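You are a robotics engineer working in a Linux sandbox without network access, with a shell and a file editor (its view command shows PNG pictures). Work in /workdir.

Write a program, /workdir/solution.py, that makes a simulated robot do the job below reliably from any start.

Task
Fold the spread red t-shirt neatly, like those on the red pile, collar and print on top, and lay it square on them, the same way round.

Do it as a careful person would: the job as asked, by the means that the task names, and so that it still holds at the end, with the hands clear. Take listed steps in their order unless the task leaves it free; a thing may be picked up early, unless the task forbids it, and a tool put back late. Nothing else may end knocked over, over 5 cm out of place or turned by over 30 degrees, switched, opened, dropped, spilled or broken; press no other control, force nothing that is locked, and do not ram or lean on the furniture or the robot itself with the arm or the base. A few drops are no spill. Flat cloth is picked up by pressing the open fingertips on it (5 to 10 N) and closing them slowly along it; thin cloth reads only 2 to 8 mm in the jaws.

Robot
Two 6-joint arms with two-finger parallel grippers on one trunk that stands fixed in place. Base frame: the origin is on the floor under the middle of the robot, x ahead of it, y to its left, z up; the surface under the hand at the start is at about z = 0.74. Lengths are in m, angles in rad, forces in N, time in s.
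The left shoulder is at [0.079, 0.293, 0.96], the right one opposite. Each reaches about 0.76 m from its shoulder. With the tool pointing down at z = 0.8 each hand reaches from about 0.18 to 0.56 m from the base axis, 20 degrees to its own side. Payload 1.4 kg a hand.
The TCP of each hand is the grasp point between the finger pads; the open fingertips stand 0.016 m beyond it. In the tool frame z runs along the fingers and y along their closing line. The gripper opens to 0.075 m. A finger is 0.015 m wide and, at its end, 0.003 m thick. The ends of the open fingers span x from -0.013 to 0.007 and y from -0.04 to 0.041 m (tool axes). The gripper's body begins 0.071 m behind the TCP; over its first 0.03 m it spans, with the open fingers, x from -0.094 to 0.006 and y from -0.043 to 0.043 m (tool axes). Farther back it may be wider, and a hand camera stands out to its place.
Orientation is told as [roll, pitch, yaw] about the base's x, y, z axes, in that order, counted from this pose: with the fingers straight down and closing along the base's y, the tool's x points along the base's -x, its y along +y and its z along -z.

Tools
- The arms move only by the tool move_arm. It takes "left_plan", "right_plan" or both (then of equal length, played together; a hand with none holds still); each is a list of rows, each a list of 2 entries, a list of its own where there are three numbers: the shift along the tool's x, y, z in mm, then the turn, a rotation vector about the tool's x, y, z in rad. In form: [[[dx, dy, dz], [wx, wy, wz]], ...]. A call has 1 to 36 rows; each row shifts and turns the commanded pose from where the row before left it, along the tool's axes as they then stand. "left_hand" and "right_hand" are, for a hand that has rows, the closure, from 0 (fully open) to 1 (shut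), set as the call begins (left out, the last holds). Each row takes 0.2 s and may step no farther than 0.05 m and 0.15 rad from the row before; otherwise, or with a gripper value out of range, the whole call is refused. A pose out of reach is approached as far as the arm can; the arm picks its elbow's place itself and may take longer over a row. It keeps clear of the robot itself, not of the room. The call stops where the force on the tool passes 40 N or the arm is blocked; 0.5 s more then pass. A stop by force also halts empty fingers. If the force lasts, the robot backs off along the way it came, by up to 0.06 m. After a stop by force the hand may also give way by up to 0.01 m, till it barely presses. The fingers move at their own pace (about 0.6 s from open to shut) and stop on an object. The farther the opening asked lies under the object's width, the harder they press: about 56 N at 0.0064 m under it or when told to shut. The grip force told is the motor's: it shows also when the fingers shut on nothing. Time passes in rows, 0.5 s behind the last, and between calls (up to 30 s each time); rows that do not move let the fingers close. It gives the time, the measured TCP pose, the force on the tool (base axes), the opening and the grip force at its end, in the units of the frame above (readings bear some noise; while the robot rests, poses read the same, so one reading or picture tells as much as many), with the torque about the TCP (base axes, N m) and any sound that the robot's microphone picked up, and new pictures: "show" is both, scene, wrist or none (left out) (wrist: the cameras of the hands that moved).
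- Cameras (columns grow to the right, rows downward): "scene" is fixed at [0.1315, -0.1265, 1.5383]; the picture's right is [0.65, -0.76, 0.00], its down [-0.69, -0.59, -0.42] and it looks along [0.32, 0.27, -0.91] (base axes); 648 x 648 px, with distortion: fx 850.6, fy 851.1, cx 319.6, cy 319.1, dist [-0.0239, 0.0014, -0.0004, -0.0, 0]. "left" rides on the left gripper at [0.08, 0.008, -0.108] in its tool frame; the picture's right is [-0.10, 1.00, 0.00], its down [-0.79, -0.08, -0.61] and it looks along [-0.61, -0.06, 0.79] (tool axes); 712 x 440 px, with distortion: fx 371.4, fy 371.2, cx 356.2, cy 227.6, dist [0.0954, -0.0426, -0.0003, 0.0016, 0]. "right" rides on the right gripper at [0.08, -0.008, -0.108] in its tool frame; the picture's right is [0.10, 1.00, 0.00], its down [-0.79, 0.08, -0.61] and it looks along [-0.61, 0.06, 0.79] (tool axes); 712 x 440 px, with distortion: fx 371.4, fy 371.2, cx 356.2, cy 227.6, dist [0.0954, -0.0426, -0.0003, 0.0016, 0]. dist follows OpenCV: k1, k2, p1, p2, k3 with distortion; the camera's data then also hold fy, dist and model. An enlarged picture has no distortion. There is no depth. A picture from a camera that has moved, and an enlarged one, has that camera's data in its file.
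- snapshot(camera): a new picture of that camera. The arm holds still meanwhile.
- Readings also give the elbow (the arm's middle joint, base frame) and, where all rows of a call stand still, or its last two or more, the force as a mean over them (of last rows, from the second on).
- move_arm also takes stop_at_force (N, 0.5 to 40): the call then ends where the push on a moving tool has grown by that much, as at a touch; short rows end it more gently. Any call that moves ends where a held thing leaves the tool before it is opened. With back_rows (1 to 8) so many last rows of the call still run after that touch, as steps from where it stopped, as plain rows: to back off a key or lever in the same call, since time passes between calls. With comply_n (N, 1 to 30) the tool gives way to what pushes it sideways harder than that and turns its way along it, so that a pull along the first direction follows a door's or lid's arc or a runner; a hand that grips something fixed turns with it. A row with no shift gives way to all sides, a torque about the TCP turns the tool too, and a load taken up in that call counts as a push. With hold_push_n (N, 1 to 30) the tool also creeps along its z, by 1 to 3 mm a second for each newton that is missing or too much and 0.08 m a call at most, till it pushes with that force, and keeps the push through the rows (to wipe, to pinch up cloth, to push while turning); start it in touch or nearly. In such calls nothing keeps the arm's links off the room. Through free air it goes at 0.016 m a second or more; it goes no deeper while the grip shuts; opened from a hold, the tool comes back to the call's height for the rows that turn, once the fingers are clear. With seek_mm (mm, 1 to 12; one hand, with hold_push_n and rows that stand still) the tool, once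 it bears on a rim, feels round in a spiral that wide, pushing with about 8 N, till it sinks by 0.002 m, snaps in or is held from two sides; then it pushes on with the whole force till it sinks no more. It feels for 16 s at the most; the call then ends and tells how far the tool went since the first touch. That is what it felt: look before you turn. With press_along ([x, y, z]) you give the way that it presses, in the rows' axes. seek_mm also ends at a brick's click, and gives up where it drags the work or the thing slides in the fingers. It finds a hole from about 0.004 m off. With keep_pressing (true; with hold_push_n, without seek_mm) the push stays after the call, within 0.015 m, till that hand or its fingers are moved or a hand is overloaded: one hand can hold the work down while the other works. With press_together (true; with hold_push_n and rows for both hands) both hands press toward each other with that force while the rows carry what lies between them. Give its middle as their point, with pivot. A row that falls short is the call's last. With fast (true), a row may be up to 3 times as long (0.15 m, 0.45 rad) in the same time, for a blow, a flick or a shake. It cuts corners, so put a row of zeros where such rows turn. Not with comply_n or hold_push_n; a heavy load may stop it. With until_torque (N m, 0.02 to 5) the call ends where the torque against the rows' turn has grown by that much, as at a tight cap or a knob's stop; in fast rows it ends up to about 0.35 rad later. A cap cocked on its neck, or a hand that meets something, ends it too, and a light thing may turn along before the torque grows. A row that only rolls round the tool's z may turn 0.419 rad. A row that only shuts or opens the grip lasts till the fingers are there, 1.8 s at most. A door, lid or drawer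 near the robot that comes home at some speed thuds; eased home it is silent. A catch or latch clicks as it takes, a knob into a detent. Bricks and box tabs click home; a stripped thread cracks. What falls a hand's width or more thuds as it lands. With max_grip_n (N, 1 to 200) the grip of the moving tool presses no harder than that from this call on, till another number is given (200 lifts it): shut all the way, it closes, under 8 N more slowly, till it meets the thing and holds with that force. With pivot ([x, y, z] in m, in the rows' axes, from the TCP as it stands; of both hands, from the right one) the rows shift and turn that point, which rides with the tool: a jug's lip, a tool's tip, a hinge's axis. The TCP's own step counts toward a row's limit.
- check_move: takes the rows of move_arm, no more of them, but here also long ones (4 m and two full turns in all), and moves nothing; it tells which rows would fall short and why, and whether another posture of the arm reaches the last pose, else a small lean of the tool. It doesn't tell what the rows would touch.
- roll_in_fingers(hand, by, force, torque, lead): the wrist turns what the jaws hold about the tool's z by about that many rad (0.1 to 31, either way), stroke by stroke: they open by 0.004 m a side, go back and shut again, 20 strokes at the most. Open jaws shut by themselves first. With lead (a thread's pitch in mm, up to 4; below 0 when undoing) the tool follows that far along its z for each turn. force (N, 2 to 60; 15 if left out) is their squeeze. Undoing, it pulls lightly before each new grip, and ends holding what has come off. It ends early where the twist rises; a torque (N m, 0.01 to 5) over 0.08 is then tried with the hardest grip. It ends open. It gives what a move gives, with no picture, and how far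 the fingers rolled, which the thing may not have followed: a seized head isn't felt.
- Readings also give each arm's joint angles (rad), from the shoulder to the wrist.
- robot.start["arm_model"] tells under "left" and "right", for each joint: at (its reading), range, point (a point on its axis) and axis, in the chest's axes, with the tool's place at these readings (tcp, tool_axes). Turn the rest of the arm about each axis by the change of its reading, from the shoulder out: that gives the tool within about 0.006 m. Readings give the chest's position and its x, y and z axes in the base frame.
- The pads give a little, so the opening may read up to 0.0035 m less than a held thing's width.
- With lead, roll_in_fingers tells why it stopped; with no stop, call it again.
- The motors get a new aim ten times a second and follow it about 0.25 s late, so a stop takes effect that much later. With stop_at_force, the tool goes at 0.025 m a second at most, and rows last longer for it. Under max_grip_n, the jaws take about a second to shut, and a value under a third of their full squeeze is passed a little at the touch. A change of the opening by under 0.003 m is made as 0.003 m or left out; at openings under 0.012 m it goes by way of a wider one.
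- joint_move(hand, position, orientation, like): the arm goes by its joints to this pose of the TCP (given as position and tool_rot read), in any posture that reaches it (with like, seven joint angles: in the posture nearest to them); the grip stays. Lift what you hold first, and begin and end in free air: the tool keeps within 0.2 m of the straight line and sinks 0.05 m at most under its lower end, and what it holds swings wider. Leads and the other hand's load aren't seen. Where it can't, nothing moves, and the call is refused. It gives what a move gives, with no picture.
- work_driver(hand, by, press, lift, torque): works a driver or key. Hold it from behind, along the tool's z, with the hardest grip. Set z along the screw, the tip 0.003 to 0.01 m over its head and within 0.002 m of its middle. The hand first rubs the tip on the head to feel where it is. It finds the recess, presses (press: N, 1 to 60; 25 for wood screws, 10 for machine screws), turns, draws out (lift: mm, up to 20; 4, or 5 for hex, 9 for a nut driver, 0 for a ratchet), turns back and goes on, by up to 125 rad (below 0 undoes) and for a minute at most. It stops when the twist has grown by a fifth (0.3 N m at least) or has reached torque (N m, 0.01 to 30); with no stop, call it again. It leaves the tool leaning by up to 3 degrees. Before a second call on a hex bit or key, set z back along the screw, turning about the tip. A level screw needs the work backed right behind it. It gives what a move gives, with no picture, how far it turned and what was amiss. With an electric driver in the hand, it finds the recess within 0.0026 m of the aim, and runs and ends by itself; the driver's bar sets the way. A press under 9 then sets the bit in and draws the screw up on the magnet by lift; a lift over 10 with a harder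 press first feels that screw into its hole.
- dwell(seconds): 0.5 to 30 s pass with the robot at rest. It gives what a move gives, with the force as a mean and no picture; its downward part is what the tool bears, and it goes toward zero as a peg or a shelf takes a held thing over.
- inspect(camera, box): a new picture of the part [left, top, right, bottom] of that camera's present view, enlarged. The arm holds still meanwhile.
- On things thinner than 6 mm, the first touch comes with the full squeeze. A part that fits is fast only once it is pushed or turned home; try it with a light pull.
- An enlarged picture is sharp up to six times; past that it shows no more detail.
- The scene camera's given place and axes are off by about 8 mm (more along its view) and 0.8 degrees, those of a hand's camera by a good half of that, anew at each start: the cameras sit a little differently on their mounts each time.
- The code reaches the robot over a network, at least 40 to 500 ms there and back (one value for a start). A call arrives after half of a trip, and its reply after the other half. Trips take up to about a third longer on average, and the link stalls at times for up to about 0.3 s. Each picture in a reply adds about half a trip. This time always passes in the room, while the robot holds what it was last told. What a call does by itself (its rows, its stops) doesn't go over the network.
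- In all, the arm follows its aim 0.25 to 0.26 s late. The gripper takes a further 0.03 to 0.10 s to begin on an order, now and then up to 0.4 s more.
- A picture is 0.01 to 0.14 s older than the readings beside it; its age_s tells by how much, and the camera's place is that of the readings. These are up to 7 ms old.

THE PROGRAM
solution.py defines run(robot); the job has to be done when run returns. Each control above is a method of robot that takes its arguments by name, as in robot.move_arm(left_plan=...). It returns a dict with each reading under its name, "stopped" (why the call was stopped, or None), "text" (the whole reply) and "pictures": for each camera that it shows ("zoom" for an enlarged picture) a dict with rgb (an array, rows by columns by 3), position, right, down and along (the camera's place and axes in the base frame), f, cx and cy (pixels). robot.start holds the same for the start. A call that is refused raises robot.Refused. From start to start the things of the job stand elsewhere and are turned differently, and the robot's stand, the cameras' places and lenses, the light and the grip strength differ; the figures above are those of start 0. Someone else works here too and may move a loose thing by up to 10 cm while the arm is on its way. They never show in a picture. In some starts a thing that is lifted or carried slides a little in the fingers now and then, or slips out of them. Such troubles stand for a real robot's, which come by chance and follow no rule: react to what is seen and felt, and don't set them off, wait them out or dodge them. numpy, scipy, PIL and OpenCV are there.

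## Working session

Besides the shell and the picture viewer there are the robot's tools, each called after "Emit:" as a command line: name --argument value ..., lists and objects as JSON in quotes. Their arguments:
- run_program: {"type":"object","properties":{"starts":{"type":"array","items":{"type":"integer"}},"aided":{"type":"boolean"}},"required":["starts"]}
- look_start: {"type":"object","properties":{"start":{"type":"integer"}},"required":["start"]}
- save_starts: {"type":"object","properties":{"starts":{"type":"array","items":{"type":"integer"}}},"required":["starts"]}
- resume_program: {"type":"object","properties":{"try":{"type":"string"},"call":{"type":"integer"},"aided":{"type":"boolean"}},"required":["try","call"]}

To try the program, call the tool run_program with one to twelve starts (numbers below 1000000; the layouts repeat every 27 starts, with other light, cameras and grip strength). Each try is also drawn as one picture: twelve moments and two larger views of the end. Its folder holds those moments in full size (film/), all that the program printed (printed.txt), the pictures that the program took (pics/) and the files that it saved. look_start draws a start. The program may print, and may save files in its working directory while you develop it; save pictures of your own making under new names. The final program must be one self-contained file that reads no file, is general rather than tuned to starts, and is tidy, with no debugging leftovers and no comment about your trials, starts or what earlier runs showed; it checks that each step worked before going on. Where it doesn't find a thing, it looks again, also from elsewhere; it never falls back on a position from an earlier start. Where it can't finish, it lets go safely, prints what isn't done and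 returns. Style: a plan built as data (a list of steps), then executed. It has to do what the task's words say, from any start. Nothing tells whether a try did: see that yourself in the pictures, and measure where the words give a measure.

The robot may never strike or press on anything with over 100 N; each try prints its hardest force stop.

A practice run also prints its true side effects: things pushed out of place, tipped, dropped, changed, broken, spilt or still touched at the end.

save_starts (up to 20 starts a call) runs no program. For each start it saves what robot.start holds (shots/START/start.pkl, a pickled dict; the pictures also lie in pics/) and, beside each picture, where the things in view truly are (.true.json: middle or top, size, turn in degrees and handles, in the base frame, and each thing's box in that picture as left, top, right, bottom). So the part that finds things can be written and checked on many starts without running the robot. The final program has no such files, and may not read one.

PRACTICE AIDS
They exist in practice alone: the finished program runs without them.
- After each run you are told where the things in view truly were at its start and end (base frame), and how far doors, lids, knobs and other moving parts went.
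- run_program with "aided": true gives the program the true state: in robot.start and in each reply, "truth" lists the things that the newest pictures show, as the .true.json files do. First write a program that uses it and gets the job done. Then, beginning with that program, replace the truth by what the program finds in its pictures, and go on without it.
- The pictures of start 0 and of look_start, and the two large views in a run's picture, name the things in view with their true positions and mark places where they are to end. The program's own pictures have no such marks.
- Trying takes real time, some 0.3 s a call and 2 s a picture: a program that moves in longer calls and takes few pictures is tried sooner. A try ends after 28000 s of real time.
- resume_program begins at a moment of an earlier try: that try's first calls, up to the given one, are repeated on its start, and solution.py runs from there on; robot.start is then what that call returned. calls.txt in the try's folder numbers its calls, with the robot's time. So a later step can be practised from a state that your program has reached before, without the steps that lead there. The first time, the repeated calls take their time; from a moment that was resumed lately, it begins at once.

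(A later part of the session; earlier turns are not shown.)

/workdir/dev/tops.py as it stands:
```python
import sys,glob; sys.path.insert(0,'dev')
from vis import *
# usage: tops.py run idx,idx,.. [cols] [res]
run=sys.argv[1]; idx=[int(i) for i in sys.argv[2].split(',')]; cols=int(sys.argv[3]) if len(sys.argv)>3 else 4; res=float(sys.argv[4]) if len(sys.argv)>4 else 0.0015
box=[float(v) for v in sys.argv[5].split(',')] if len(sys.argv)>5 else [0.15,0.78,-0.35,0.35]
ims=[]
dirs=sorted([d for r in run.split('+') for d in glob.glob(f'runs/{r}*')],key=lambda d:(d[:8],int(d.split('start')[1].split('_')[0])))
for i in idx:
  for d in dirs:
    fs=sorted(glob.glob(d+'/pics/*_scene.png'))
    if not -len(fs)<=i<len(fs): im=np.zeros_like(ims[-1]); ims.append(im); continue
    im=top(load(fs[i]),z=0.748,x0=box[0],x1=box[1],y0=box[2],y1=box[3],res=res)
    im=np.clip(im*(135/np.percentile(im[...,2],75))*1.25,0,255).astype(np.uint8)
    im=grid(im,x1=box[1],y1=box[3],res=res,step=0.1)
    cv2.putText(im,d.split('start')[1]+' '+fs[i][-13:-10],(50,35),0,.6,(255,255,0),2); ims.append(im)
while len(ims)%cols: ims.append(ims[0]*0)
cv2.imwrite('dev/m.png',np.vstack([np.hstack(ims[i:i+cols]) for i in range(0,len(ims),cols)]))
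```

View /workdir/dev/m.png

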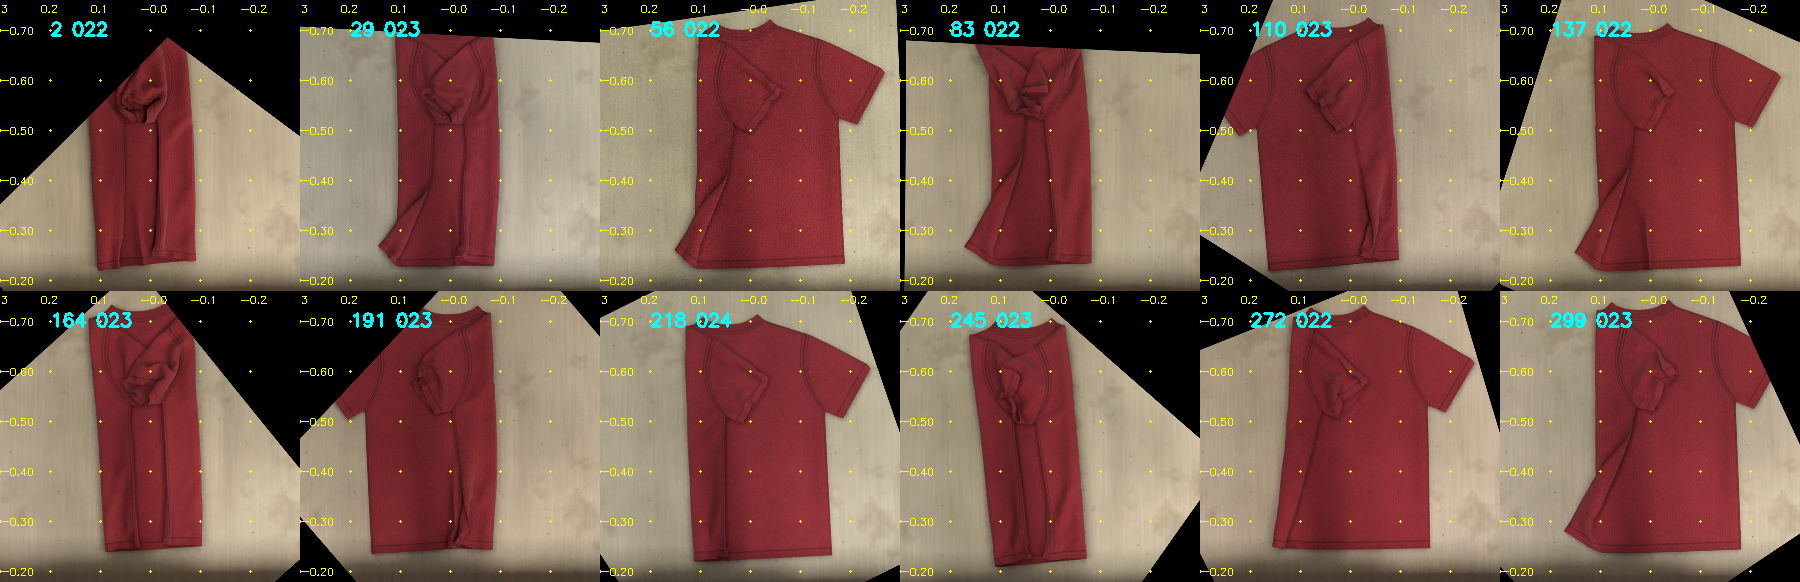

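```bash
cd /workdir; for s in 29 56 110 218 272; do echo == $s; awk '/^#(1[0-7]|[1-9]) |>/' runs/010_start$s/log.txt | head -22 | sed 's/gf [0-9.]*//g;s/, .show.: .[a-z]*.//;s/_hand//g' | grep -E ">|hold_push.*left|n=1[0-9] \{..h|n=1[0-9] \{\}" | cut -c1-230; done; python3 dev/tops.py 010 4,-1 6 0.0022 0.15,0.66,-0.38,0.28
```

```text
== 29
      > the right forearm leant on something, up to 5 N
#5 [8.7] n=4 {'hold_push_n': 6, 'left': 1.0, 'right': 1.0} l [0.5889 0.2736 0.7455] a[-0.24  0.01  0.2 ] F[3.7, 1.0, 5.5] gap 0.0018  | r [0.2388 0.1674 0.7462] a[-0.23  0.04 -0.18] F[2.6, 3.2, 6.8] gap 0.0 
#6 [12.9] n=16 {'show': 'wrist'} l [ 0.6011 -0.0251  0.7592] a[ 0.3  -0.31  0.46] F[-7.3, 3.9, 2.8] gap 0.0018  | r [0.2502 0.0428 0.7464] a[-0.01  0.16 -0.2 ] F[3.1, 3.3, -0.4] gap 0.0 
#9 [18.8] n=14 {'show': 'scene'} l [0.3015 0.4148 0.9279] a[ 0.   -0.01  0.08] F[0.8, 0.4, -1.6] gap 0.0297  | r [ 0.2994 -0.4223  0.9542] a[-0.   -0.05  0.1 ] F[-3.1, 2.7, -2.9] gap 0.0299 
#14 [28.6] n=4 {'hold_push_n': 6, 'right': 1.0, 'left': 1.0} r [ 0.6206 -0.2322  0.742 ] a[ 0.34 -0.06  0.38] F[-5.1, -1.3, 6.7] gap 0.0011  | l [ 0.2543 -0.1583  0.7453] a[ 0.22 -0.04 -0.13] F[2.6, -3.3, 7.7] gap 0.0035 
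#15 [32.8] n=16 {} r [0.5811 0.0682 0.7503] a[-0.2   0.37  0.42] F[-3.2, -1.9, 2.4] gap 0.0011  | l [ 0.252  -0.0439  0.7496] a[ 0.17 -0.19 -0.2 ] F[2.3, -2.9, 2.5] gap 0.0033 
== 56
#5 [8.9] n=4 {'hold_push_n': 6, 'left': 1.0, 'right': 1.0} l [0.5933 0.2629 0.7472] a[-0.93  0.04  0.3 ] F[4.3, 1.6, 7.2] gap 0.0031  | r [0.238  0.1641 0.7464] a[-0.23  0.04 -0.18] F[1.0, 2.5, 5.7] gap 0.0 
#9 [21.5] n=15 {'show': 'scene'} l [0.2998 0.4155 0.9371] a[-0.   -0.01  0.06] F[2.7, 1.6, 0.3] gap 0.0302  | r [ 0.2993 -0.4209  0.9517] a[-0.01 -0.06  0.11] F[-2.6, 1.0, -2.3] gap 0.03 
      > left hand out of reach, approached as far as the arm can: row 17 (row 17: the arm would meet the other arm; short by 0.016 m and 0.07 rad)
      > right hand out of reach, approached as far as the arm can: row 17 (row 17: the arm would meet the other arm; short by 0.008 m and 0.105 rad)
      > left hand out of reach, approached as far as the arm can: row 1 (row 1: the arm would meet the other arm; short by 0.01 m and 0.0 rad)
      > right hand out of reach, approached as far as the arm can: row 1 (row 1: the arm would meet the other arm; short by 0.02 m and 0.0 rad)
      > right hand out of reach, approached as far as the arm can: row 1 (row 1: the arm would meet the other arm; short by 0.017 m and 0.0 rad)
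#14 [30.4] n=4 {'hold_push_n': 6, 'right': 1.0, 'left': 1.0} r [ 0.5975 -0.2266  0.8096] a[ 1.01 -0.01  0.51] F[4.5, -0.2, -1.0] gap 0.0  | l [ 0.2559 -0.151   0.7829] a[0.03 0.   0.2 ] F[-0.3, -1.3, -0.1] gap 0.0 
== 110
      > right hand out of reach, approached as far as the arm can: row 12 (row 12: the arm would meet the other arm; short by 0.004 m and 0.017 rad)
#5 [10.1] n=4 {'hold_push_n': 6, 'left': 1.0, 'right': 1.0} l [0.5985 0.2294 0.7669] a[-0.92 -0.01  0.55] F[-1.4, -0.2, -0.3] gap 0.0  | r [0.2468 0.1579 0.7687] a[ 0.08 -0.01  0.24] F[1.3, 2.8, -0.8] gap 0.0 
      > left hand out of reach, approached as far as the arm can: row 20 (row 20: the arm would meet the other arm; short by 0.007 m and 0.052 rad)
      > the left forearm leant on something, up to 5 N
#9 [24.0] n=13 {'show': 'scene'} l [0.3024 0.4201 0.9329] a[-0.    0.01  0.08] F[1.4, -0.1, 0.7] gap 0.0299  | r [ 0.3041 -0.4189  0.9339] a[-0.01  0.04  0.12] F[0.5, 0.4, -0.5] gap 0.0299 
#14 [37.0] n=4 {'hold_push_n': 6, 'right': 1.0, 'left': 1.0} r [ 0.6436 -0.1931  0.744 ] a[ 1.04 -0.02  0.76] F[-3.9, -1.0, 2.0] gap 0.0021  | l [ 0.2624 -0.1739  0.7456] a[ 0.36 -0.04 -0.09] F[2.9, -6.6, 8.1] gap 0.0036 
== 218
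#5 [12.2] n=4 {'hold_push_n': 6, 'left': 1.0, 'right': 1.0} l [0.5907 0.2624 0.7472] a[-0.93  0.04  0.3 ] F[3.5, 1.4, 7.2] gap 0.0032  | r [0.2384 0.1667 0.7464] a[-0.23  0.05 -0.18] F[3.7, 6.5, 6.0] gap 0.0018 
#9 [27.7] n=15 {'show': 'scene'} l [0.2993 0.4179 0.9382] a[-0.01 -0.01  0.06] F[3.7, 1.6, 0.9] gap 0.03  | r [ 0.2986 -0.4216  0.9532] a[-0.   -0.05  0.11] F[-3.3, 1.9, -2.4] gap 0.0296 
      > left hand out of reach, approached as far as the arm can: row 17 (row 17: the arm would meet the other arm; short by 0.006 m and 0.017 rad)
      > right hand out of reach, approached as far as the arm can: row 1 (row 1: the arm would meet the other arm; short by 0.011 m and 0.0 rad)
#14 [39.3] n=4 {'hold_push_n': 6, 'right': 1.0, 'left': 1.0} r [ 0.6074 -0.2099  0.7892] a[ 1.03 -0.01  0.58] F[-1.5, -0.8, -0.7] gap 0.0  | l [ 0.2609 -0.1496  0.7711] a[0.03 0.   0.25] F[-0.5, -0.2, 0.4] gap 0.0 
== 272
#5 [10.0] n=4 {'hold_push_n': 6, 'left': 1.0, 'right': 1.0} l [0.6148 0.2403 0.7504] a[-0.93  0.05  0.42] F[-2.3, 1.5, 5.5] gap 0.0024  | r [0.2403 0.169  0.7462] a[-0.23  0.05 -0.18] F[4.0, 4.7, 6.7] gap 0.0 
      > the left forearm leant on something, up to 7 N
#9 [22.9] n=15 {'show': 'scene'} l [0.2999 0.4186 0.9404] a[-0.   -0.01  0.04] F[2.8, 0.8, 1.3] gap 0.0305  | r [ 0.3008 -0.4229  0.9576] a[ 0.   -0.06  0.1 ] F[-3.0, 2.1, -3.4] gap 0.03 
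      > left hand out of reach, approached as far as the arm can: row 17 (row 17: the arm would meet the other arm; short by 0.011 m and 0.052 rad)
#14 [32.4] n=4 {'hold_push_n': 6, 'right': 1.0, 'left': 1.0} r [ 0.6155 -0.1914  0.7785] a[ 1.02 -0.01  0.63] F[-1.0, -2.0, -0.6] gap 0.0  | l [ 0.2573 -0.1445  0.7771] a[0.01 0.   0.2 ] F[1.2, -3.2, 0.9] gap 0.0 
```

View /workdir/dev/m.png

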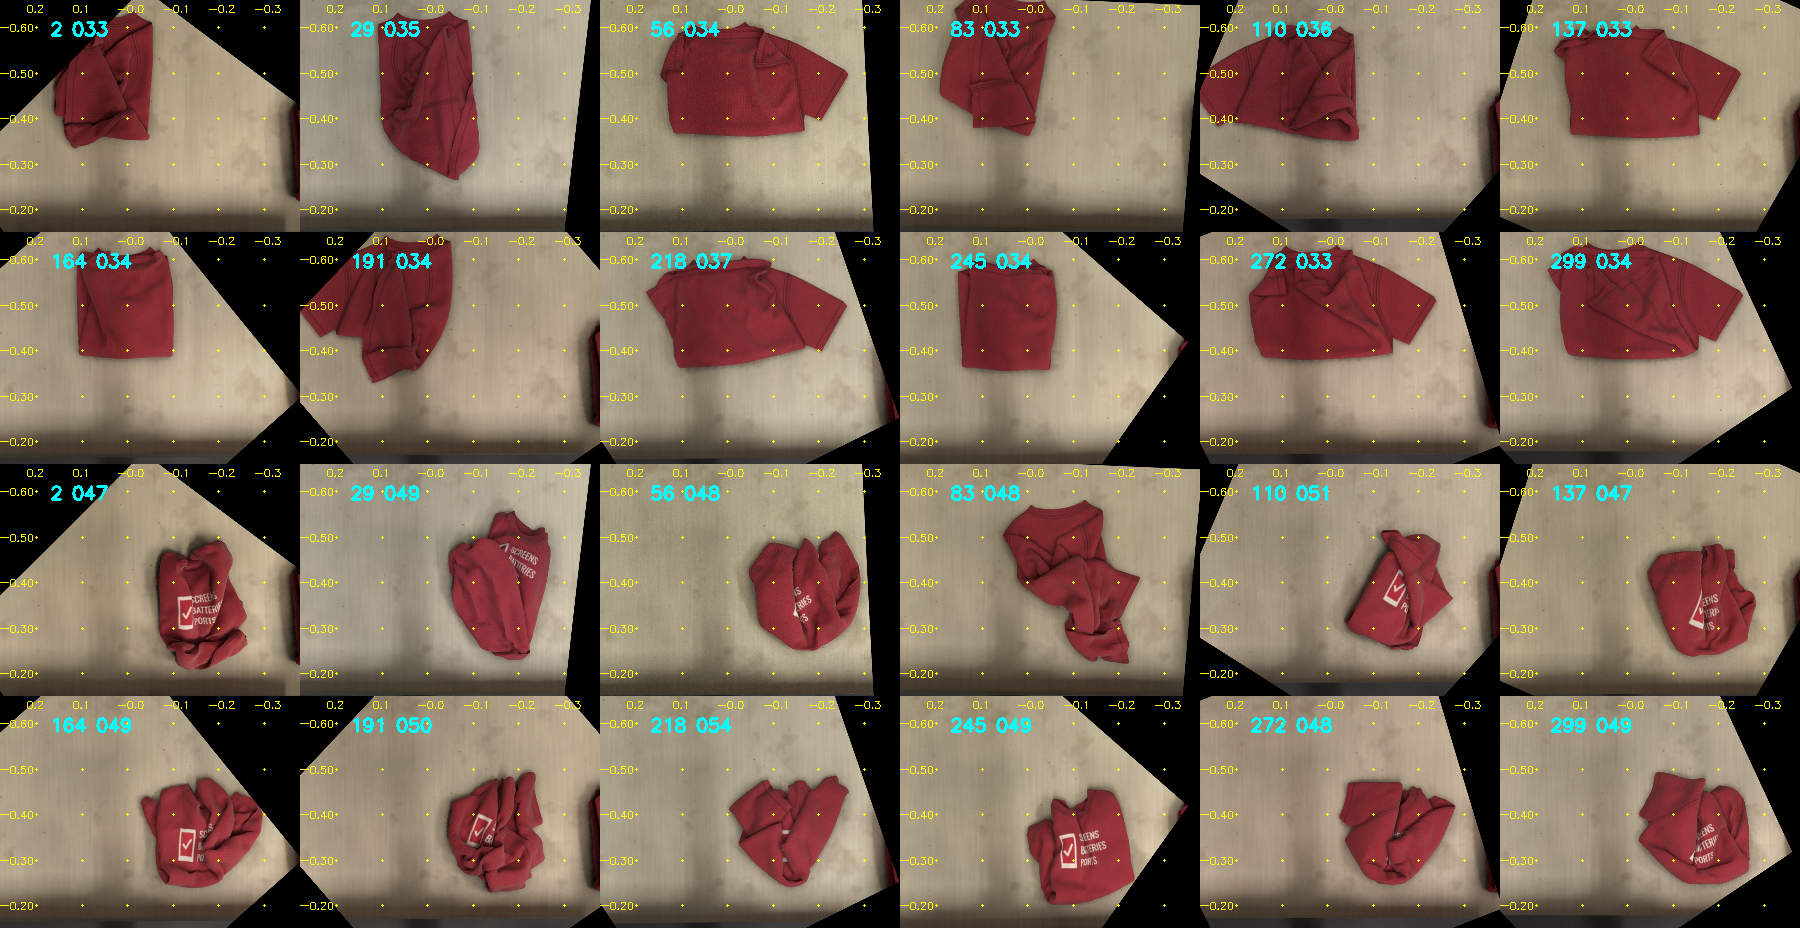

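```bash
cd /workdir && ls && ls dev runs && cat dev/motion.py
```

```text
dev
pics
runs
shots
solution.py
start0
dev:
acts.py
all_scene.png
base.py
devlib.py
e1.py
e2.py
e3.py
e4.py
e5.py
e6.py
fitcol.py
kin.py
m.png
mock.py
mont.py
motion.py
t_plan.py
tops.py
vis.py

runs:
002_start1
004_start0
005_start21
006_start21
006_start24
006_start25
006_start4
007_start102
007_start21
007_start48
007_start75
008_start102
008_start21
008_start48
008_start75
009_start102
009_start21
009_start48
009_start75
010_start110
010_start137
010_start164
010_start191
010_start2
010_start218
010_start245
010_start272
010_start29
010_start299
010_start56
010_start83
import numpy as np
import cv2
from scipy.optimize import least_squares
from scipy.spatial.transform import Rotation

HANDS = ("left", "right")
TABLE_Z = 0.74
MAX_GAP = 0.075
TIP = np.array([-0.003, 0.0, 0.016])        # middle of the fingertips, in tool axes
DOWN = np.diag([-1.0, 1.0, -1.0])           # tool axes with the fingers straight down
PLATE_FRONT, PLATE_LOW, PLATE_TOP = 0.165, 0.80, 0.868   # the plate that carries the arms

# Balls that cover an arm: link (upper arm, forearm, wrist, hand), centre in its axes, radius.
BALLS = [(0, .13, 0, 0, .04), (0, .26, 0, 0, .055),
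         (1, .077, 0, .02, .037), (1, .14, 0, .035, .04), (1, .2, 0, 0, .035),
         (2, .005, 0, 0, .048), (2, .04, 0, -.08, .03), (2, .071, 0, -.075, .037),
         (2, .046, 0, -.006, .03),
         (3, -.046, 0, -.152, .035), (3, -.046, 0, -.115, .032),
         (3, -.08, .032, -.084, .02), (3, -.08, -.032, -.084, .02),
         (3, -.008, .028, -.08, .018), (3, -.008, -.028, -.08, .018),
         (3, .085, 0, -.108, .02), (3, .035, 0, -.12, .01),
         (3, 0, .025, -.04, .014), (3, 0, -.025, -.04, .014), (3, 0, 0, 0, .015)]
RADII = np.array([ball[4] for ball in BALLS])
BULKY = slice(0, 17)                        # all but the fingers


class Failure(Exception):
    """A step could not be done."""


def turn(vector):
    return Rotation.from_rotvec(vector).as_matrix()


def turn_vector(matrix):
    return Rotation.from_matrix(matrix).as_rotvec()


def wrap(angle):
    return (angle + np.pi) % (2 * np.pi) - np.pi


def attitude(R):
    """Yaw of the closing line, its slope (lean), and the tool's tilt about it."""
    return np.stack([np.arctan2(-R[..., 0, 1], R[..., 1, 1]),
                     np.arcsin(np.clip(R[..., 2, 1], -1, 1)),
                     np.arctan2(-R[..., 2, 0], -R[..., 2, 2])], -1)


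class Goal:
    """Where the fingertips are wanted, in which attitude, and how much each part matters."""

    def __init__(self, tip, yaw=0.0, lean=0.0, tilt=0.0, care=(1.0, 1.0, 1.0), firm=1.0):
        self.tip = np.array(tip, float)
        self.angles = np.array([yaw, lean, tilt], float)
        self.care = np.array(care, float)
        self.firm = firm


class Arm:
    """Forward kinematics of one arm, for many postures at once."""

    JOINTS = [0, 1, 3, 4, 5, 6]

    def __init__(self, model, chest):
        self.at, self.range, point, axis = (np.array(model[key], float)[self.JOINTS]
                                            for key in ("at", "range", "point", "axis"))
        self.point = point + chest
        axis /= np.linalg.norm(axis, axis=1)[:, None]
        self.cross = np.array([np.cross(np.eye(3), a) for a in axis])
        self.tcp = np.array(model["tcp"]) + chest
        self.axes = Rotation.from_matrix(np.array(model["tool_axes"]).T).as_matrix()
        p, pitch = self.point, axis[3]
        frames = []
        for origin, x in ((p[1], p[2] - p[1]), (p[2], p[3] - p[2]),
                          (p[3], axis[4] * np.sign(axis[4] @ (p[4] - p[3])))):
            x = x / np.linalg.norm(x)
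            frames.append((origin, np.c_[x, pitch, np.cross(x, pitch)]))
        frames.append((self.tcp, self.axes))
        self.balls = np.array([frames[b[0]][0] + frames[b[0]][1] @ b[1:4] for b in BALLS])
        self.ball_joint = np.array([(1, 2, 3, 5)[b[0]] for b in BALLS])

    def place(self, postures):
        """Fingertips, tool axes and ball centres for each row of joint angles."""
        n = len(postures)
        R, t = np.tile(np.eye(3), (n, 1, 1)), np.zeros((n, 3))
        balls = np.empty((n, len(BALLS), 3))
        for i, K in enumerate(self.cross):
            a = (postures[:, i] - self.at[i])[:, None, None]
            Q = np.eye(3) + np.sin(a) * K + (1 - np.cos(a)) * (K @ K)
            t = t + np.einsum("nij,nj->ni", R, self.point[i] - Q @ self.point[i])
            R = R @ Q
            mine = self.ball_joint == i
            balls[:, mine] = np.einsum("nij,kj->nki", R, self.balls[mine]) + t[:, None]
        return R @ (self.tcp + self.axes @ TIP) + t, R @ self.axes, balls


class Planner:
    """Finds postures of both arms that meet their goals and keep clear of everything else."""

    def __init__(self, start):
        chest = np.array(start["chest position"])
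        self.arms = {h: Arm(start["arm_model"][h], chest) for h in HANDS}
        self.obstacles = []                 # boxes as (middle, half size)

    def _misfit(self, q, goals, before, stay):
        parts, balls = [stay * (q - before)], []
        for k, hand in enumerate(HANDS):
            arm, joints = self.arms[hand], q[:, 6 * k:6 * k + 6]
            tip, R, centres = arm.place(joints)
            balls.append(centres)
            goal = goals.get(hand)
            if goal is None:
                parts.append(300 * (joints - before[6 * k:6 * k + 6]))
                continue
            parts += [400 * goal.firm * (tip - goal.tip), goal.care * wrap(attitude(R) - goal.angles)]
            slack = np.minimum(joints - arm.range[:, 0], arm.range[:, 1] - joints)
            parts.append(40 * np.minimum(slack - 0.1, 0))
            parts.append(10 * np.minimum(joints[:, 2:3] - 0.62, 0))
            x, z = centres[:, 2:, 0], centres[:, 2:, 2]
            off = np.stack([x - PLATE_FRONT, np.maximum(z - PLATE_TOP, PLATE_LOW - z)], -1)
            parts.append(200 * np.minimum(self._outside(off) - RADII[2:] - 0.012, 0))
            parts.append(200 * np.minimum(centres[:, BULKY, 2] - RADII[BULKY] - TABLE_Z - 0.02, 0))
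            for middle, half in self.obstacles:
                off = np.abs(centres[:, BULKY] - middle) - half
                parts.append(200 * np.minimum(self._outside(off) - RADII[BULKY] - 0.012, 0))
        apart = np.linalg.norm(balls[0][:, :, None] - balls[1][:, None], axis=-1)
        apart = apart - RADII[:, None] - RADII[None]
        parts.append(200 * np.minimum(apart.min(axis=2) - 0.02, 0))
        return np.hstack(parts)

    @staticmethod
    def _outside(off):
        return np.linalg.norm(np.maximum(off, 0), axis=-1) + np.minimum(off.max(axis=-1), 0)

    def solve(self, goals, before, stay=0.3):
        """The twelve joint angles, near those before, that fit the goals best, and the misfit."""
        q, damping = before.copy(), 1.0
        for _ in range(60):
            r = self._misfit(np.vstack([q, q + 1e-5 * np.eye(12)]), goals, before, stay)
            J = (r[1:] - r[0]).T / 1e-5
            tries = damping * np.array([0.03, 0.3, 3.0, 30.0, 300.0, 3000.0])
            steps = np.array([np.linalg.solve(J.T @ J + d * np.eye(12), -J.T @ r[0]) for d in tries])
            steps *= np.minimum(1, 0.3 / (np.abs(steps).max(axis=1, keepdims=True) + 1e-12))
            costs = (self._misfit(q + steps, goals, before, stay) ** 2).sum(axis=1)
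            best, cost = costs.argmin(), r[0] @ r[0]
            if costs[best] > cost - 1e-5:
                break
            q, damping = q + steps[best], float(np.clip(tries[best], 0.1, 1e3))
        return q, cost

    def pose(self, q, hand):
        k = HANDS.index(hand)
        tip, R, _ = self.arms[hand].place(q[None, 6 * k:6 * k + 6])
        return tip[0], R[0]

    def route(self, waypoints, q, stride):
        """Postures along straight lines through the waypoints (each a goal for the same hands)."""
        postures = []
        last = None
        for goals in waypoints:
            here = {h: self.pose(q, h) for h in goals}
            begin = {h: last[h].angles if last else attitude(here[h][1]) for h in goals}
            end, _ = self.solve(goals, q, stay=0.05)
            count = max(max(np.linalg.norm(g.tip - here[h][0]) / stride,
                            np.linalg.norm(turn_vector(here[h][1].T @ self.pose(end, h)[1])) / 0.12)
                        for h, g in goals.items())
            count = max(1, int(np.ceil(count - 0.05)))
            for i in range(1, count + 1):
                s = i / count
                between = {h: Goal(here[h][0] + s * (g.tip - here[h][0]),
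                                   *(begin[h] + s * (g.angles - begin[h])), care=g.care, firm=g.firm)
                           for h, g in goals.items()}
                q, _ = self.solve(between, q, stay=0.3 if i < count else 0.1)
                postures.append(q)
            last = goals
        return postures


class Body:
    """Moves the real arms along planned routes and keeps the latest readings."""

    def __init__(self, robot):
        self.robot = robot
        self.reading = robot.start
        self.planner = Planner(robot.start)
        self.aim = {}                       # the commanded poses, where they are known

    def posture(self):
        return np.concatenate([np.array(self.reading[h + "_joint angles"])[Arm.JOINTS] for h in HANDS])

    def pose(self, hand):
        R = Rotation.from_euler("xyz", self.reading[hand + "_tool_rot"]).as_matrix() @ DOWN
        return np.array(self.reading[hand + "_position"]) + R @ TIP, R

    def tip(self, hand):
        return self.pose(hand)[0]

    def gap(self, hand):
        return self.reading[hand + "_finger_gap"]

    def send(self, rows, gaps=None, **options):
        for hand, gap in (gaps or {}).items():
            options[hand + "_hand"] = float(np.clip(1 - gap / MAX_GAP, 0, 1))
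        self.reading = self.robot.move_arm(**{h + "_plan": r for h, r in rows.items()}, **options)
        text = self.reading["text"]
        LOGCALL(self, rows, options)
        done = not self.reading["stopped"] and "out of reach" not in text
        if not done or "hold_push_n" in options:
            for hand in rows:
                self.aim.pop(hand, None)
        return done

    def wait(self, hands, count=1, **options):
        return self.send({h: [[[0, 0, 0], [0, 0, 0]]] * count for h in hands}, **options)

    def play(self, poses, **options):
        """Plays equally long lists of (fingertip, axes), one for each moving hand."""
        now = {h: self.aim.get(h) or self.pose(h) for h in poses}
        rows = {h: [] for h in poses}
        for step in zip(*poses.values()):
            step = dict(zip(poses, step))
            shift = {h: (p - R @ TIP) - (now[h][0] - now[h][1] @ TIP) for h, (p, R) in step.items()}
            spin = {h: turn_vector(now[h][1].T @ R) for h, (p, R) in step.items()}
            count = int(max(max(np.linalg.norm(shift[h]) / 0.049, np.linalg.norm(spin[h]) / 0.145)
                            for h in step)) + 1
            for h in step:
                for i in range(count):
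                    R = now[h][1] @ turn(spin[h] * i / count)
                    rows[h].append([(1000 * R.T @ shift[h] / count).tolist(), (spin[h] / count).tolist()])
            now = step
        self.aim.update(now)
        show = options.pop("show", "none")
        total = len(next(iter(rows.values())))
        for i in range(0, total, 36):
            if not self.send({h: r[i:i + 36] for h, r in rows.items()},
                             show=show if i + 36 >= total else "none", **options):
                return False
        return True

    def move(self, waypoints, stride=0.04, **options):
        """Goes through the waypoints; tells how far the fingertips end from the last one."""
        if isinstance(waypoints, dict):
            waypoints = [waypoints]
        postures = self.planner.route(waypoints, self.posture(), stride)
        self.play({h: [self.planner.pose(q, h) for q in postures] for h in waypoints[0]}, **options)
        return max(np.linalg.norm(self.tip(h) - g.tip) for h, g in waypoints[-1].items())

    def nudge(self, shifts, count=1, **options):
        """Shifts the commanded places by so much (base axes), without turning."""
        poses = {}
        for hand, shift in shifts.items():
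            p, R = self.aim.get(hand) or self.pose(hand)
            poses[hand] = [(p + np.asarray(shift) * (i + 1) / count, R) for i in range(count)]
        return self.play(poses, **options)

    def settle(self, tips, within=0.003):
        """Makes up for what the soft joints leave short of these places."""
        for _ in range(2):
            errors = {h: np.asarray(p) - self.tip(h) for h, p in tips.items()}
            if max(np.linalg.norm(e) for e in errors.values()) < within:
                break
            self.nudge({h: np.clip(e, -0.015, 0.015) for h, e in errors.items()})
```

```bash
cd /workdir && cat dev/devlib.py dev/acts.py dev/e6.py dev/mock.py dev/vis.py dev/tops.py dev/mont.py
```

```text
import os,re,pickle,time,sys
np.set_printoptions(precision=4,suppress=True,linewidth=200)
LOG=open('log.txt','w') if os.path.exists('.link') else sys.stdout
def log(*a): print(*a,file=LOG,flush=True)
TRUTH=[None]; NCALL=[0]
def LOGCALL(b,rows,options):
    o=b.reading; NCALL[0]+=1
    if o.get('truth'): TRUTH[0]=o['truth']
    log(f"#{NCALL[0]} [{o['time']:.1f}] n={len(next(iter(rows.values())))}",{k:(round(v,2) if isinstance(v,float) else v) for k,v in options.items() if v!='none'},' | '.join(f"{h[0]} {b.tip(h)} a{attitude(b.pose(h)[1]).round(2)} F{o[h+'_force']} gap {o[h+'_finger_gap']} gf {o[h+'_gripper_force']}" for h in rows))
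    for l in o['text'].split('\n'):
        if not any(l.startswith(k) for k in('time','left_','right_','chest','left joints','right joints')): log('      >',l)
def startno():
    m=re.findall(r'start(\d+)',os.getcwd()); return int(m[-1]) if m else -1
def tshirt(robot=None):
    return [t for t in (TRUTH[0] or robot.start['truth']) if 'small' in t['name']][0]
def tframe(t):
    c=np.array(t['own_corners']); hm=(c[0]+c[1])/2; u=np.array(t['neck'])-hm; u[2]=0; u/=np.linalg.norm(u); v=np.array([-u[1],u[0],0])
    return (lambda a,l,z: np.r_[(hm+a*u+l*v)[:2],z]), np.arctan2(u[1],u[0])
PARK={'left':Goal([0.3,0.42,0.94],tilt=0.1,firm=0.05),'right':Goal([0.3,-0.42,0.94],tilt=0.1,firm=0.05)}
def unit(a): return np.array([np.cos(a),np.sin(a),0.0])
def pinch(b,spots,gap=0.04,push=6,comp=None,show='none',above=0.085,care=(2,30,0.5)):
    """spots: hand -> (middle of the jaws on the cloth, yaw, tilt); comp: hand -> shift while closing"""
    G=lambda dz,firm=1: {h:Goal(p+[0,0,dz],yaw=yaw,tilt=tilt,care=care,firm=firm) for h,(p,yaw,tilt) in spots.items()}
    gaps=gap if isinstance(gap,dict) else {h:gap for h in spots}
    e=b.move([G(above,0.1),G(0.018)],gaps=gaps)
    b.settle({h:g.tip for h,g in G(0.012).items()},within=0.004)
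    b.wait(spots,6,hold_push_n=push,show=show)
    comp=comp or {h:np.zeros(3) for h in spots}
    rows={h:[[(b.pose(h)[1].T@comp[h]*500).tolist(),[0,0,0]]]*2+[[[0,0,0],[0,0,0]]]*2 for h in spots}
    b.send(rows,hold_push_n=push,gaps={h:0 for h in spots},show=show)
    for h in spots:
        p,R=b.pose(h); b.aim[h]=(p-[0,0,0.008],R)
def release(b,hands,off,gap=0.03,show='none'):
    b.wait(hands,2,gaps={h:gap for h in hands})
    b.move([{h:Goal(b.tip(h)+off[h]*k+[0,0,dz],*attitude(b.pose(h)[1]),firm=f) for h in hands} for k,dz,f in ((1,0.025,0.5),(1,0.09,0.1))],show=show)
def side_fold(b,P,ang,side,sleeve=(0.35,0.263,0.0),FL=0.104,op=0.04,out=0.015,show='none',end=0.004):
    far,near=('left','right') if side>0 else ('right','left')
    # edge point, outward direction of the closing line (angle from the lateral axis toward the collar)
    E={far:sleeve,near:(0.022,0.182,0.0)}
    o=P(0,0,0); spots={};comp={};inner={}
    for h,(a,l,th) in E.items():
        d=np.array([np.sin(th),np.cos(th)]); m=np.array([a,l])+d*(out-op/2); inner[h]=m-d*op/2
        spots[h]=(P(m[0],side*m[1],0.742),ang-side*th,0); comp[h]=-(P(d[0],side*d[1],0)-o)*(op-0.004)/2
    pinch(b,spots,gap=op,comp=comp,show=show)
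    way=[]
    for t in np.linspace(0,np.pi,11)[1:]:
        g={}
        for h in E:
            a,l0=inner[h]; l1=2*FL-l0+end; c=(l0+l1)/2; r=(l0-l1)/2
            g[h]=Goal(P(a,side*(c+r*np.cos(t)),0.748+0.006*t/np.pi+0.75*r*np.sin(t)),yaw=ang-side*E[h][2]*np.cos(t),care=(1,1,0.5))
        way.append(g)
    b.move(way,show=show)
    release(b,E,{h:P(0,-side*0.012,0)-o for h in E},show=show)
def neckframe(t,ang):
    n=np.array(t['neck']); u=unit(ang); v=unit(ang+np.pi/2)
    return lambda a,l,z: np.r_[(n+(a-0.484)*u+l*v)[:2],z]
def hem_fold(b,P,ang,xn=0.56,lat=0.07,op=0.04,out=0.015,show='none'):
    S={'left':1,'right':-1}; u=unit(ang)
    pinch(b,{h:(P(op/2-out,s*lat,0.746),ang-s*np.pi/2,0.45) for h,s in S.items()},gap=op,comp={h:u*(op-0.004)/2 for h in S},show=show)
    a0=op-out
    G=lambda a,z,lean=0,firm=1:{h:Goal(P(a,s*lat,z),ang-s*np.pi/2,-s*lean,0.5,care=(1,1,0.5),firm=firm) for h,s in S.items()}
    b.move([G(a0+0.01,0.78),G(a0+0.01,0.86),G(a0,0.97)],stride=0.025,show='both')
    n=np.array(tshirt()['neck']); an=(n-P(0,0,0))@u; log('neck now at a=',an)
    ae=an+0.008-a0; af=an-0.24
    b.move([G(af+0.03,0.965),G(af+0.10,0.92),G(af+0.16,0.85),G(ae-0.015,0.79),G(ae,0.762)],stride=0.025,show=show)
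    release(b,S,{h:u*0.012 for h in S},show=show)
    return an
def run(robot):
    b=Body(robot); no=startno(); var=(no//27)%12 if no>=0 else 0
    P,ang=tframe(tshirt(robot))
    sl=[(0.35,0.263,0.0),(0.375,0.275,0.3),(0.385,0.255,1.0),(0.325,0.248,-0.5),(0.40,0.235,1.0),(0.37,0.272,0.7)][var%6]
    for side in (1,-1):
        side_fold(b,P,ang,side,sleeve=sl,show='wrist' if side>0 else 'none')
        b.move(PARK,show='scene'); t=tshirt(); log(t)
        if side>0:
            c=np.array(t['own_corners']); d=np.array(t['neck'])-c[0]; ang=np.arctan2(d[1],d[0])-np.arctan2(0.182,0.484); P=neckframe(t,ang)
    c=np.array(t['own_corners']); d=np.array(t['neck'])-(c[0]+c[1])/2; ang=np.arctan2(d[1],d[0]); P=neckframe(t,ang)
    an=hem_fold(b,P,ang,show='wrist')
    b.move(PARK,show='scene'); t=tshirt(); log(t)
    P=neckframe(t,ang); u=unit(ang)
    op=[0.05,0.07][var//6]
    pinch(b,{'right':(P(0.484-0.24+op/2-0.015,0,0.75),ang+np.pi/2,0.1)},gap=op,comp={'right':u*(op-0.01)/2},show='wrist')
    p=b.tip('right')
    b.move([{'right':Goal(p+u*d+[0,0,z],ang+np.pi/2,0,0.2,care=(1,1,0.3))} for d,z in((0.02,0.06),(0.06,0.16),(0.08,0.26))],stride=0.025,show='scene')
    p=b.tip('right')
    b.move({'left':Goal([p[0]-0.1,p[1]+0.2,0.85],yaw=-1.0,tilt=0.5,firm=0.1)},show='wrist')
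    b.move({'left':PARK['left']})
    b.move([{'right':Goal([0.42,-0.1,1.02],0,0,0.3,care=(1,1,0.3))},{'right':Goal([0.47,-0.15,1.0],-1.0,0,0.,care=(1,1,0.1))}],stride=0.025,show='both')
    b.move([{'right':Goal([x,-0.15,z],-np.pi/2,0,0.,care=(1,1,0.1))} for x,z in((0.46,0.96),(0.38,0.88),(0.30,0.80),(0.25,0.76))],stride=0.02,show='wrist')
    release(b,['right'],{'right':np.array([-0.01,0,0])},gap=0.04,show='wrist')
    b.move(PARK,show='scene'); t=tshirt(); log(t)
import sys,pickle,json,copy,numpy as np
sys.path.insert(0,'dev')
import kin
from scipy.spatial.transform import Rotation as Rot
class Mock:
    class Refused(Exception): pass
    def __init__(s,no,truth=None):
        s.start=pickle.load(open(f'shots/{no%27}/start.pkl','rb'))
        s.start['truth']=truth or json.load(open(f'shots/{no%27}/pics/000_right.true.json'))['things']
        s.A={h:kin.Arm(s.start['arm_model'][h],np.array(s.start['chest position'])) for h in('left','right')}
        s.q={h:s.A[h].at.copy() for h in s.A}; s.cmd={h:s.A[h].fk(s.q[h])[:2] for h in s.A}; s.gap={h:0.075 for h in s.A}; s.t=0
    def reading(s,text=''):
        o=dict(s.start); o['time']=s.t; o['text']=text
        for h in s.A:
            p,R=s.A[h].fk(s.q[h])[:2]; o[h+'_position']=p.tolist(); o[h+'_tool_rot']=Rot.from_matrix(R@kin.R0).as_euler('xyz').tolist()
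            o[h+'_joint angles']=np.insert(s.q[h],2,0).tolist(); o[h+'_finger_gap']=round(max(s.gap[h],0.003),4); o[h+'_force']=[0,0,0]
        return o
    def move_arm(s,**kw):
        text=''
        for h in s.A:
            if h+'_hand' in kw: s.gap[h]=0.075*(1-kw[h+'_hand'])
            rows=kw.get(h+'_plan',[]); assert len(rows)<=36
            for i,(d,w) in enumerate(rows):
                assert np.linalg.norm(d)<=50 and np.linalg.norm(w)<=0.15,(d,w)
                p,R=s.cmd[h]; p=p+R@np.array(d)/1000; R=R@kin.rotv(w)
                q,ok=s.A[h].ik(p,R,s.q[h],margin=0.0)
                if not ok: text+=f'MOCK {h} out of reach row {i+1} {q.round(2)}\n'; break
                s.q[h]=q; s.cmd[h]=(p,R)
        s.t+=0.2*len(kw.get('left_plan') or kw.get('right_plan'))+0.6
        return s.reading(text.strip() or 'time')
    def snapshot(s,camera): return s.reading()
    def dwell(s,seconds): return s.reading()
if __name__=='__main__':
    g={'__name__':'sol'}; exec(open('solution.py').read(),g)
    for no in map(int,sys.argv[1:]):
        g['startno']=lambda:no; g['NCALL'][0]=0; print('== start',no)
        g['run'](Mock(no))
import numpy as np, cv2, json
def load(path):
    p=json.load(open(path[:-4]+'.json')); p={k:(np.array(v) if isinstance(v,list) else v) for k,v in p.items()}
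    p['rgb']=cv2.imread(path)[:,:,::-1].copy(); return p
def project(p,X):
    X=np.asarray(X,float)-p['position']; z=X@p['along']; x=X@p['right']/z; y=X@p['down']/z
    k1,k2,p1,p2,k3=p.get('dist',np.zeros(5)); r2=x*x+y*y; r2c=np.minimum(r2,1.6); g=1+k1*r2c+k2*r2c**2+k3*r2c**3
    xd=x*g+2*p1*x*y+p2*(r2+2*x*x); yd=y*g+p1*(r2+2*y*y)+2*p2*x*y
    uv=np.stack([p['f']*xd+p['cx'],p.get('fy',p['f'])*yd+p['cy']],-1); uv[z<=0.01]=-1e4; return uv
def top(p,z=0.742,x0=0.1,x1=0.85,y0=-0.4,y1=0.4,res=0.001):
    xs=np.arange(x1,x0,-res); ys=np.arange(y1,y0,-res); X,Y=np.meshgrid(xs,ys,indexing='ij')
    uv=project(p,np.stack([X,Y,np.full_like(X,z)],-1)).astype(np.float32)
    im=cv2.remap(p['rgb'],uv[...,0],uv[...,1],cv2.INTER_LINEAR)[:,:,::-1].copy()
    return im
def grid(im,x1=0.85,y1=0.4,res=0.001,step=0.05):
    for x in np.arange(0,1,step):
        r=int(round((x1-x)/res))
        if 0<=r<im.shape[0]: cv2.line(im,(0,r),(8,r),(0,255,255),1); cv2.putText(im,'%.2f'%x,(9,r+4),0,.35,(0,255,255),1)
        for y in np.arange(-1,1,step):
            c=int(round((y1-y)/res))
            if 0<=r<im.shape[0] and 0<=c<im.shape[1]: cv2.circle(im,(c,r),1,(0,255,255),-1)
    for y in np.arange(-1,1,0.1):
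        c=int(round((y1-y)/res))
        if 0<=c<im.shape[1]: cv2.putText(im,'%.1f'%y,(c-10,12),0,.35,(0,255,255),1)
    return im
import sys,glob; sys.path.insert(0,'dev')
from vis import *
# usage: tops.py run idx,idx,.. [cols] [res]
run=sys.argv[1]; idx=[int(i) for i in sys.argv[2].split(',')]; cols=int(sys.argv[3]) if len(sys.argv)>3 else 4; res=float(sys.argv[4]) if len(sys.argv)>4 else 0.0015
box=[float(v) for v in sys.argv[5].split(',')] if len(sys.argv)>5 else [0.15,0.78,-0.35,0.35]
ims=[]
dirs=sorted([d for r in run.split('+') for d in glob.glob(f'runs/{r}*')],key=lambda d:(d[:8],int(d.split('start')[1].split('_')[0])))
for i in idx:
  for d in dirs:
    fs=sorted(glob.glob(d+'/pics/*_scene.png'))
    if not -len(fs)<=i<len(fs): im=np.zeros_like(ims[-1]); ims.append(im); continue
    im=top(load(fs[i]),z=0.748,x0=box[0],x1=box[1],y0=box[2],y1=box[3],res=res)
    im=np.clip(im*(135/np.percentile(im[...,2],75))*1.25,0,255).astype(np.uint8)
    im=grid(im,x1=box[1],y1=box[3],res=res,step=0.1)
    cv2.putText(im,d.split('start')[1]+' '+fs[i][-13:-10],(50,35),0,.6,(255,255,0),2); ims.append(im)
while len(ims)%cols: ims.append(ims[0]*0)
cv2.imwrite('dev/m.png',np.vstack([np.hstack(ims[i:i+cols]) for i in range(0,len(ims),cols)]))
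import sys,cv2,numpy as np
def mont(files,out,cols=3,h=440):
    ims=[]
    for f in files:
        im=cv2.imread(f); s=h/im.shape[0]
        im=cv2.resize(im,None,fx=s,fy=s,interpolation=cv2.INTER_AREA)
        cv2.putText(im,f.split('/')[-1][:-4],(5,18),0,.55,(0,255,255),1)
        ims.append(im)
    w=max(i.shape[1] for i in ims)
    ims=[cv2.copyMakeBorder(i,0,h-i.shape[0],0,w-i.shape[1],0) for i in ims]
    while len(ims)%cols: ims.append(ims[0]*0)
    cv2.imwrite(out,np.vstack([np.hstack(ims[i:i+cols]) for i in range(0,len(ims),cols)]))
if __name__=='__main__':
    mont(sys.argv[4:],sys.argv[1],int(sys.argv[2]),int(sys.argv[3]))
```

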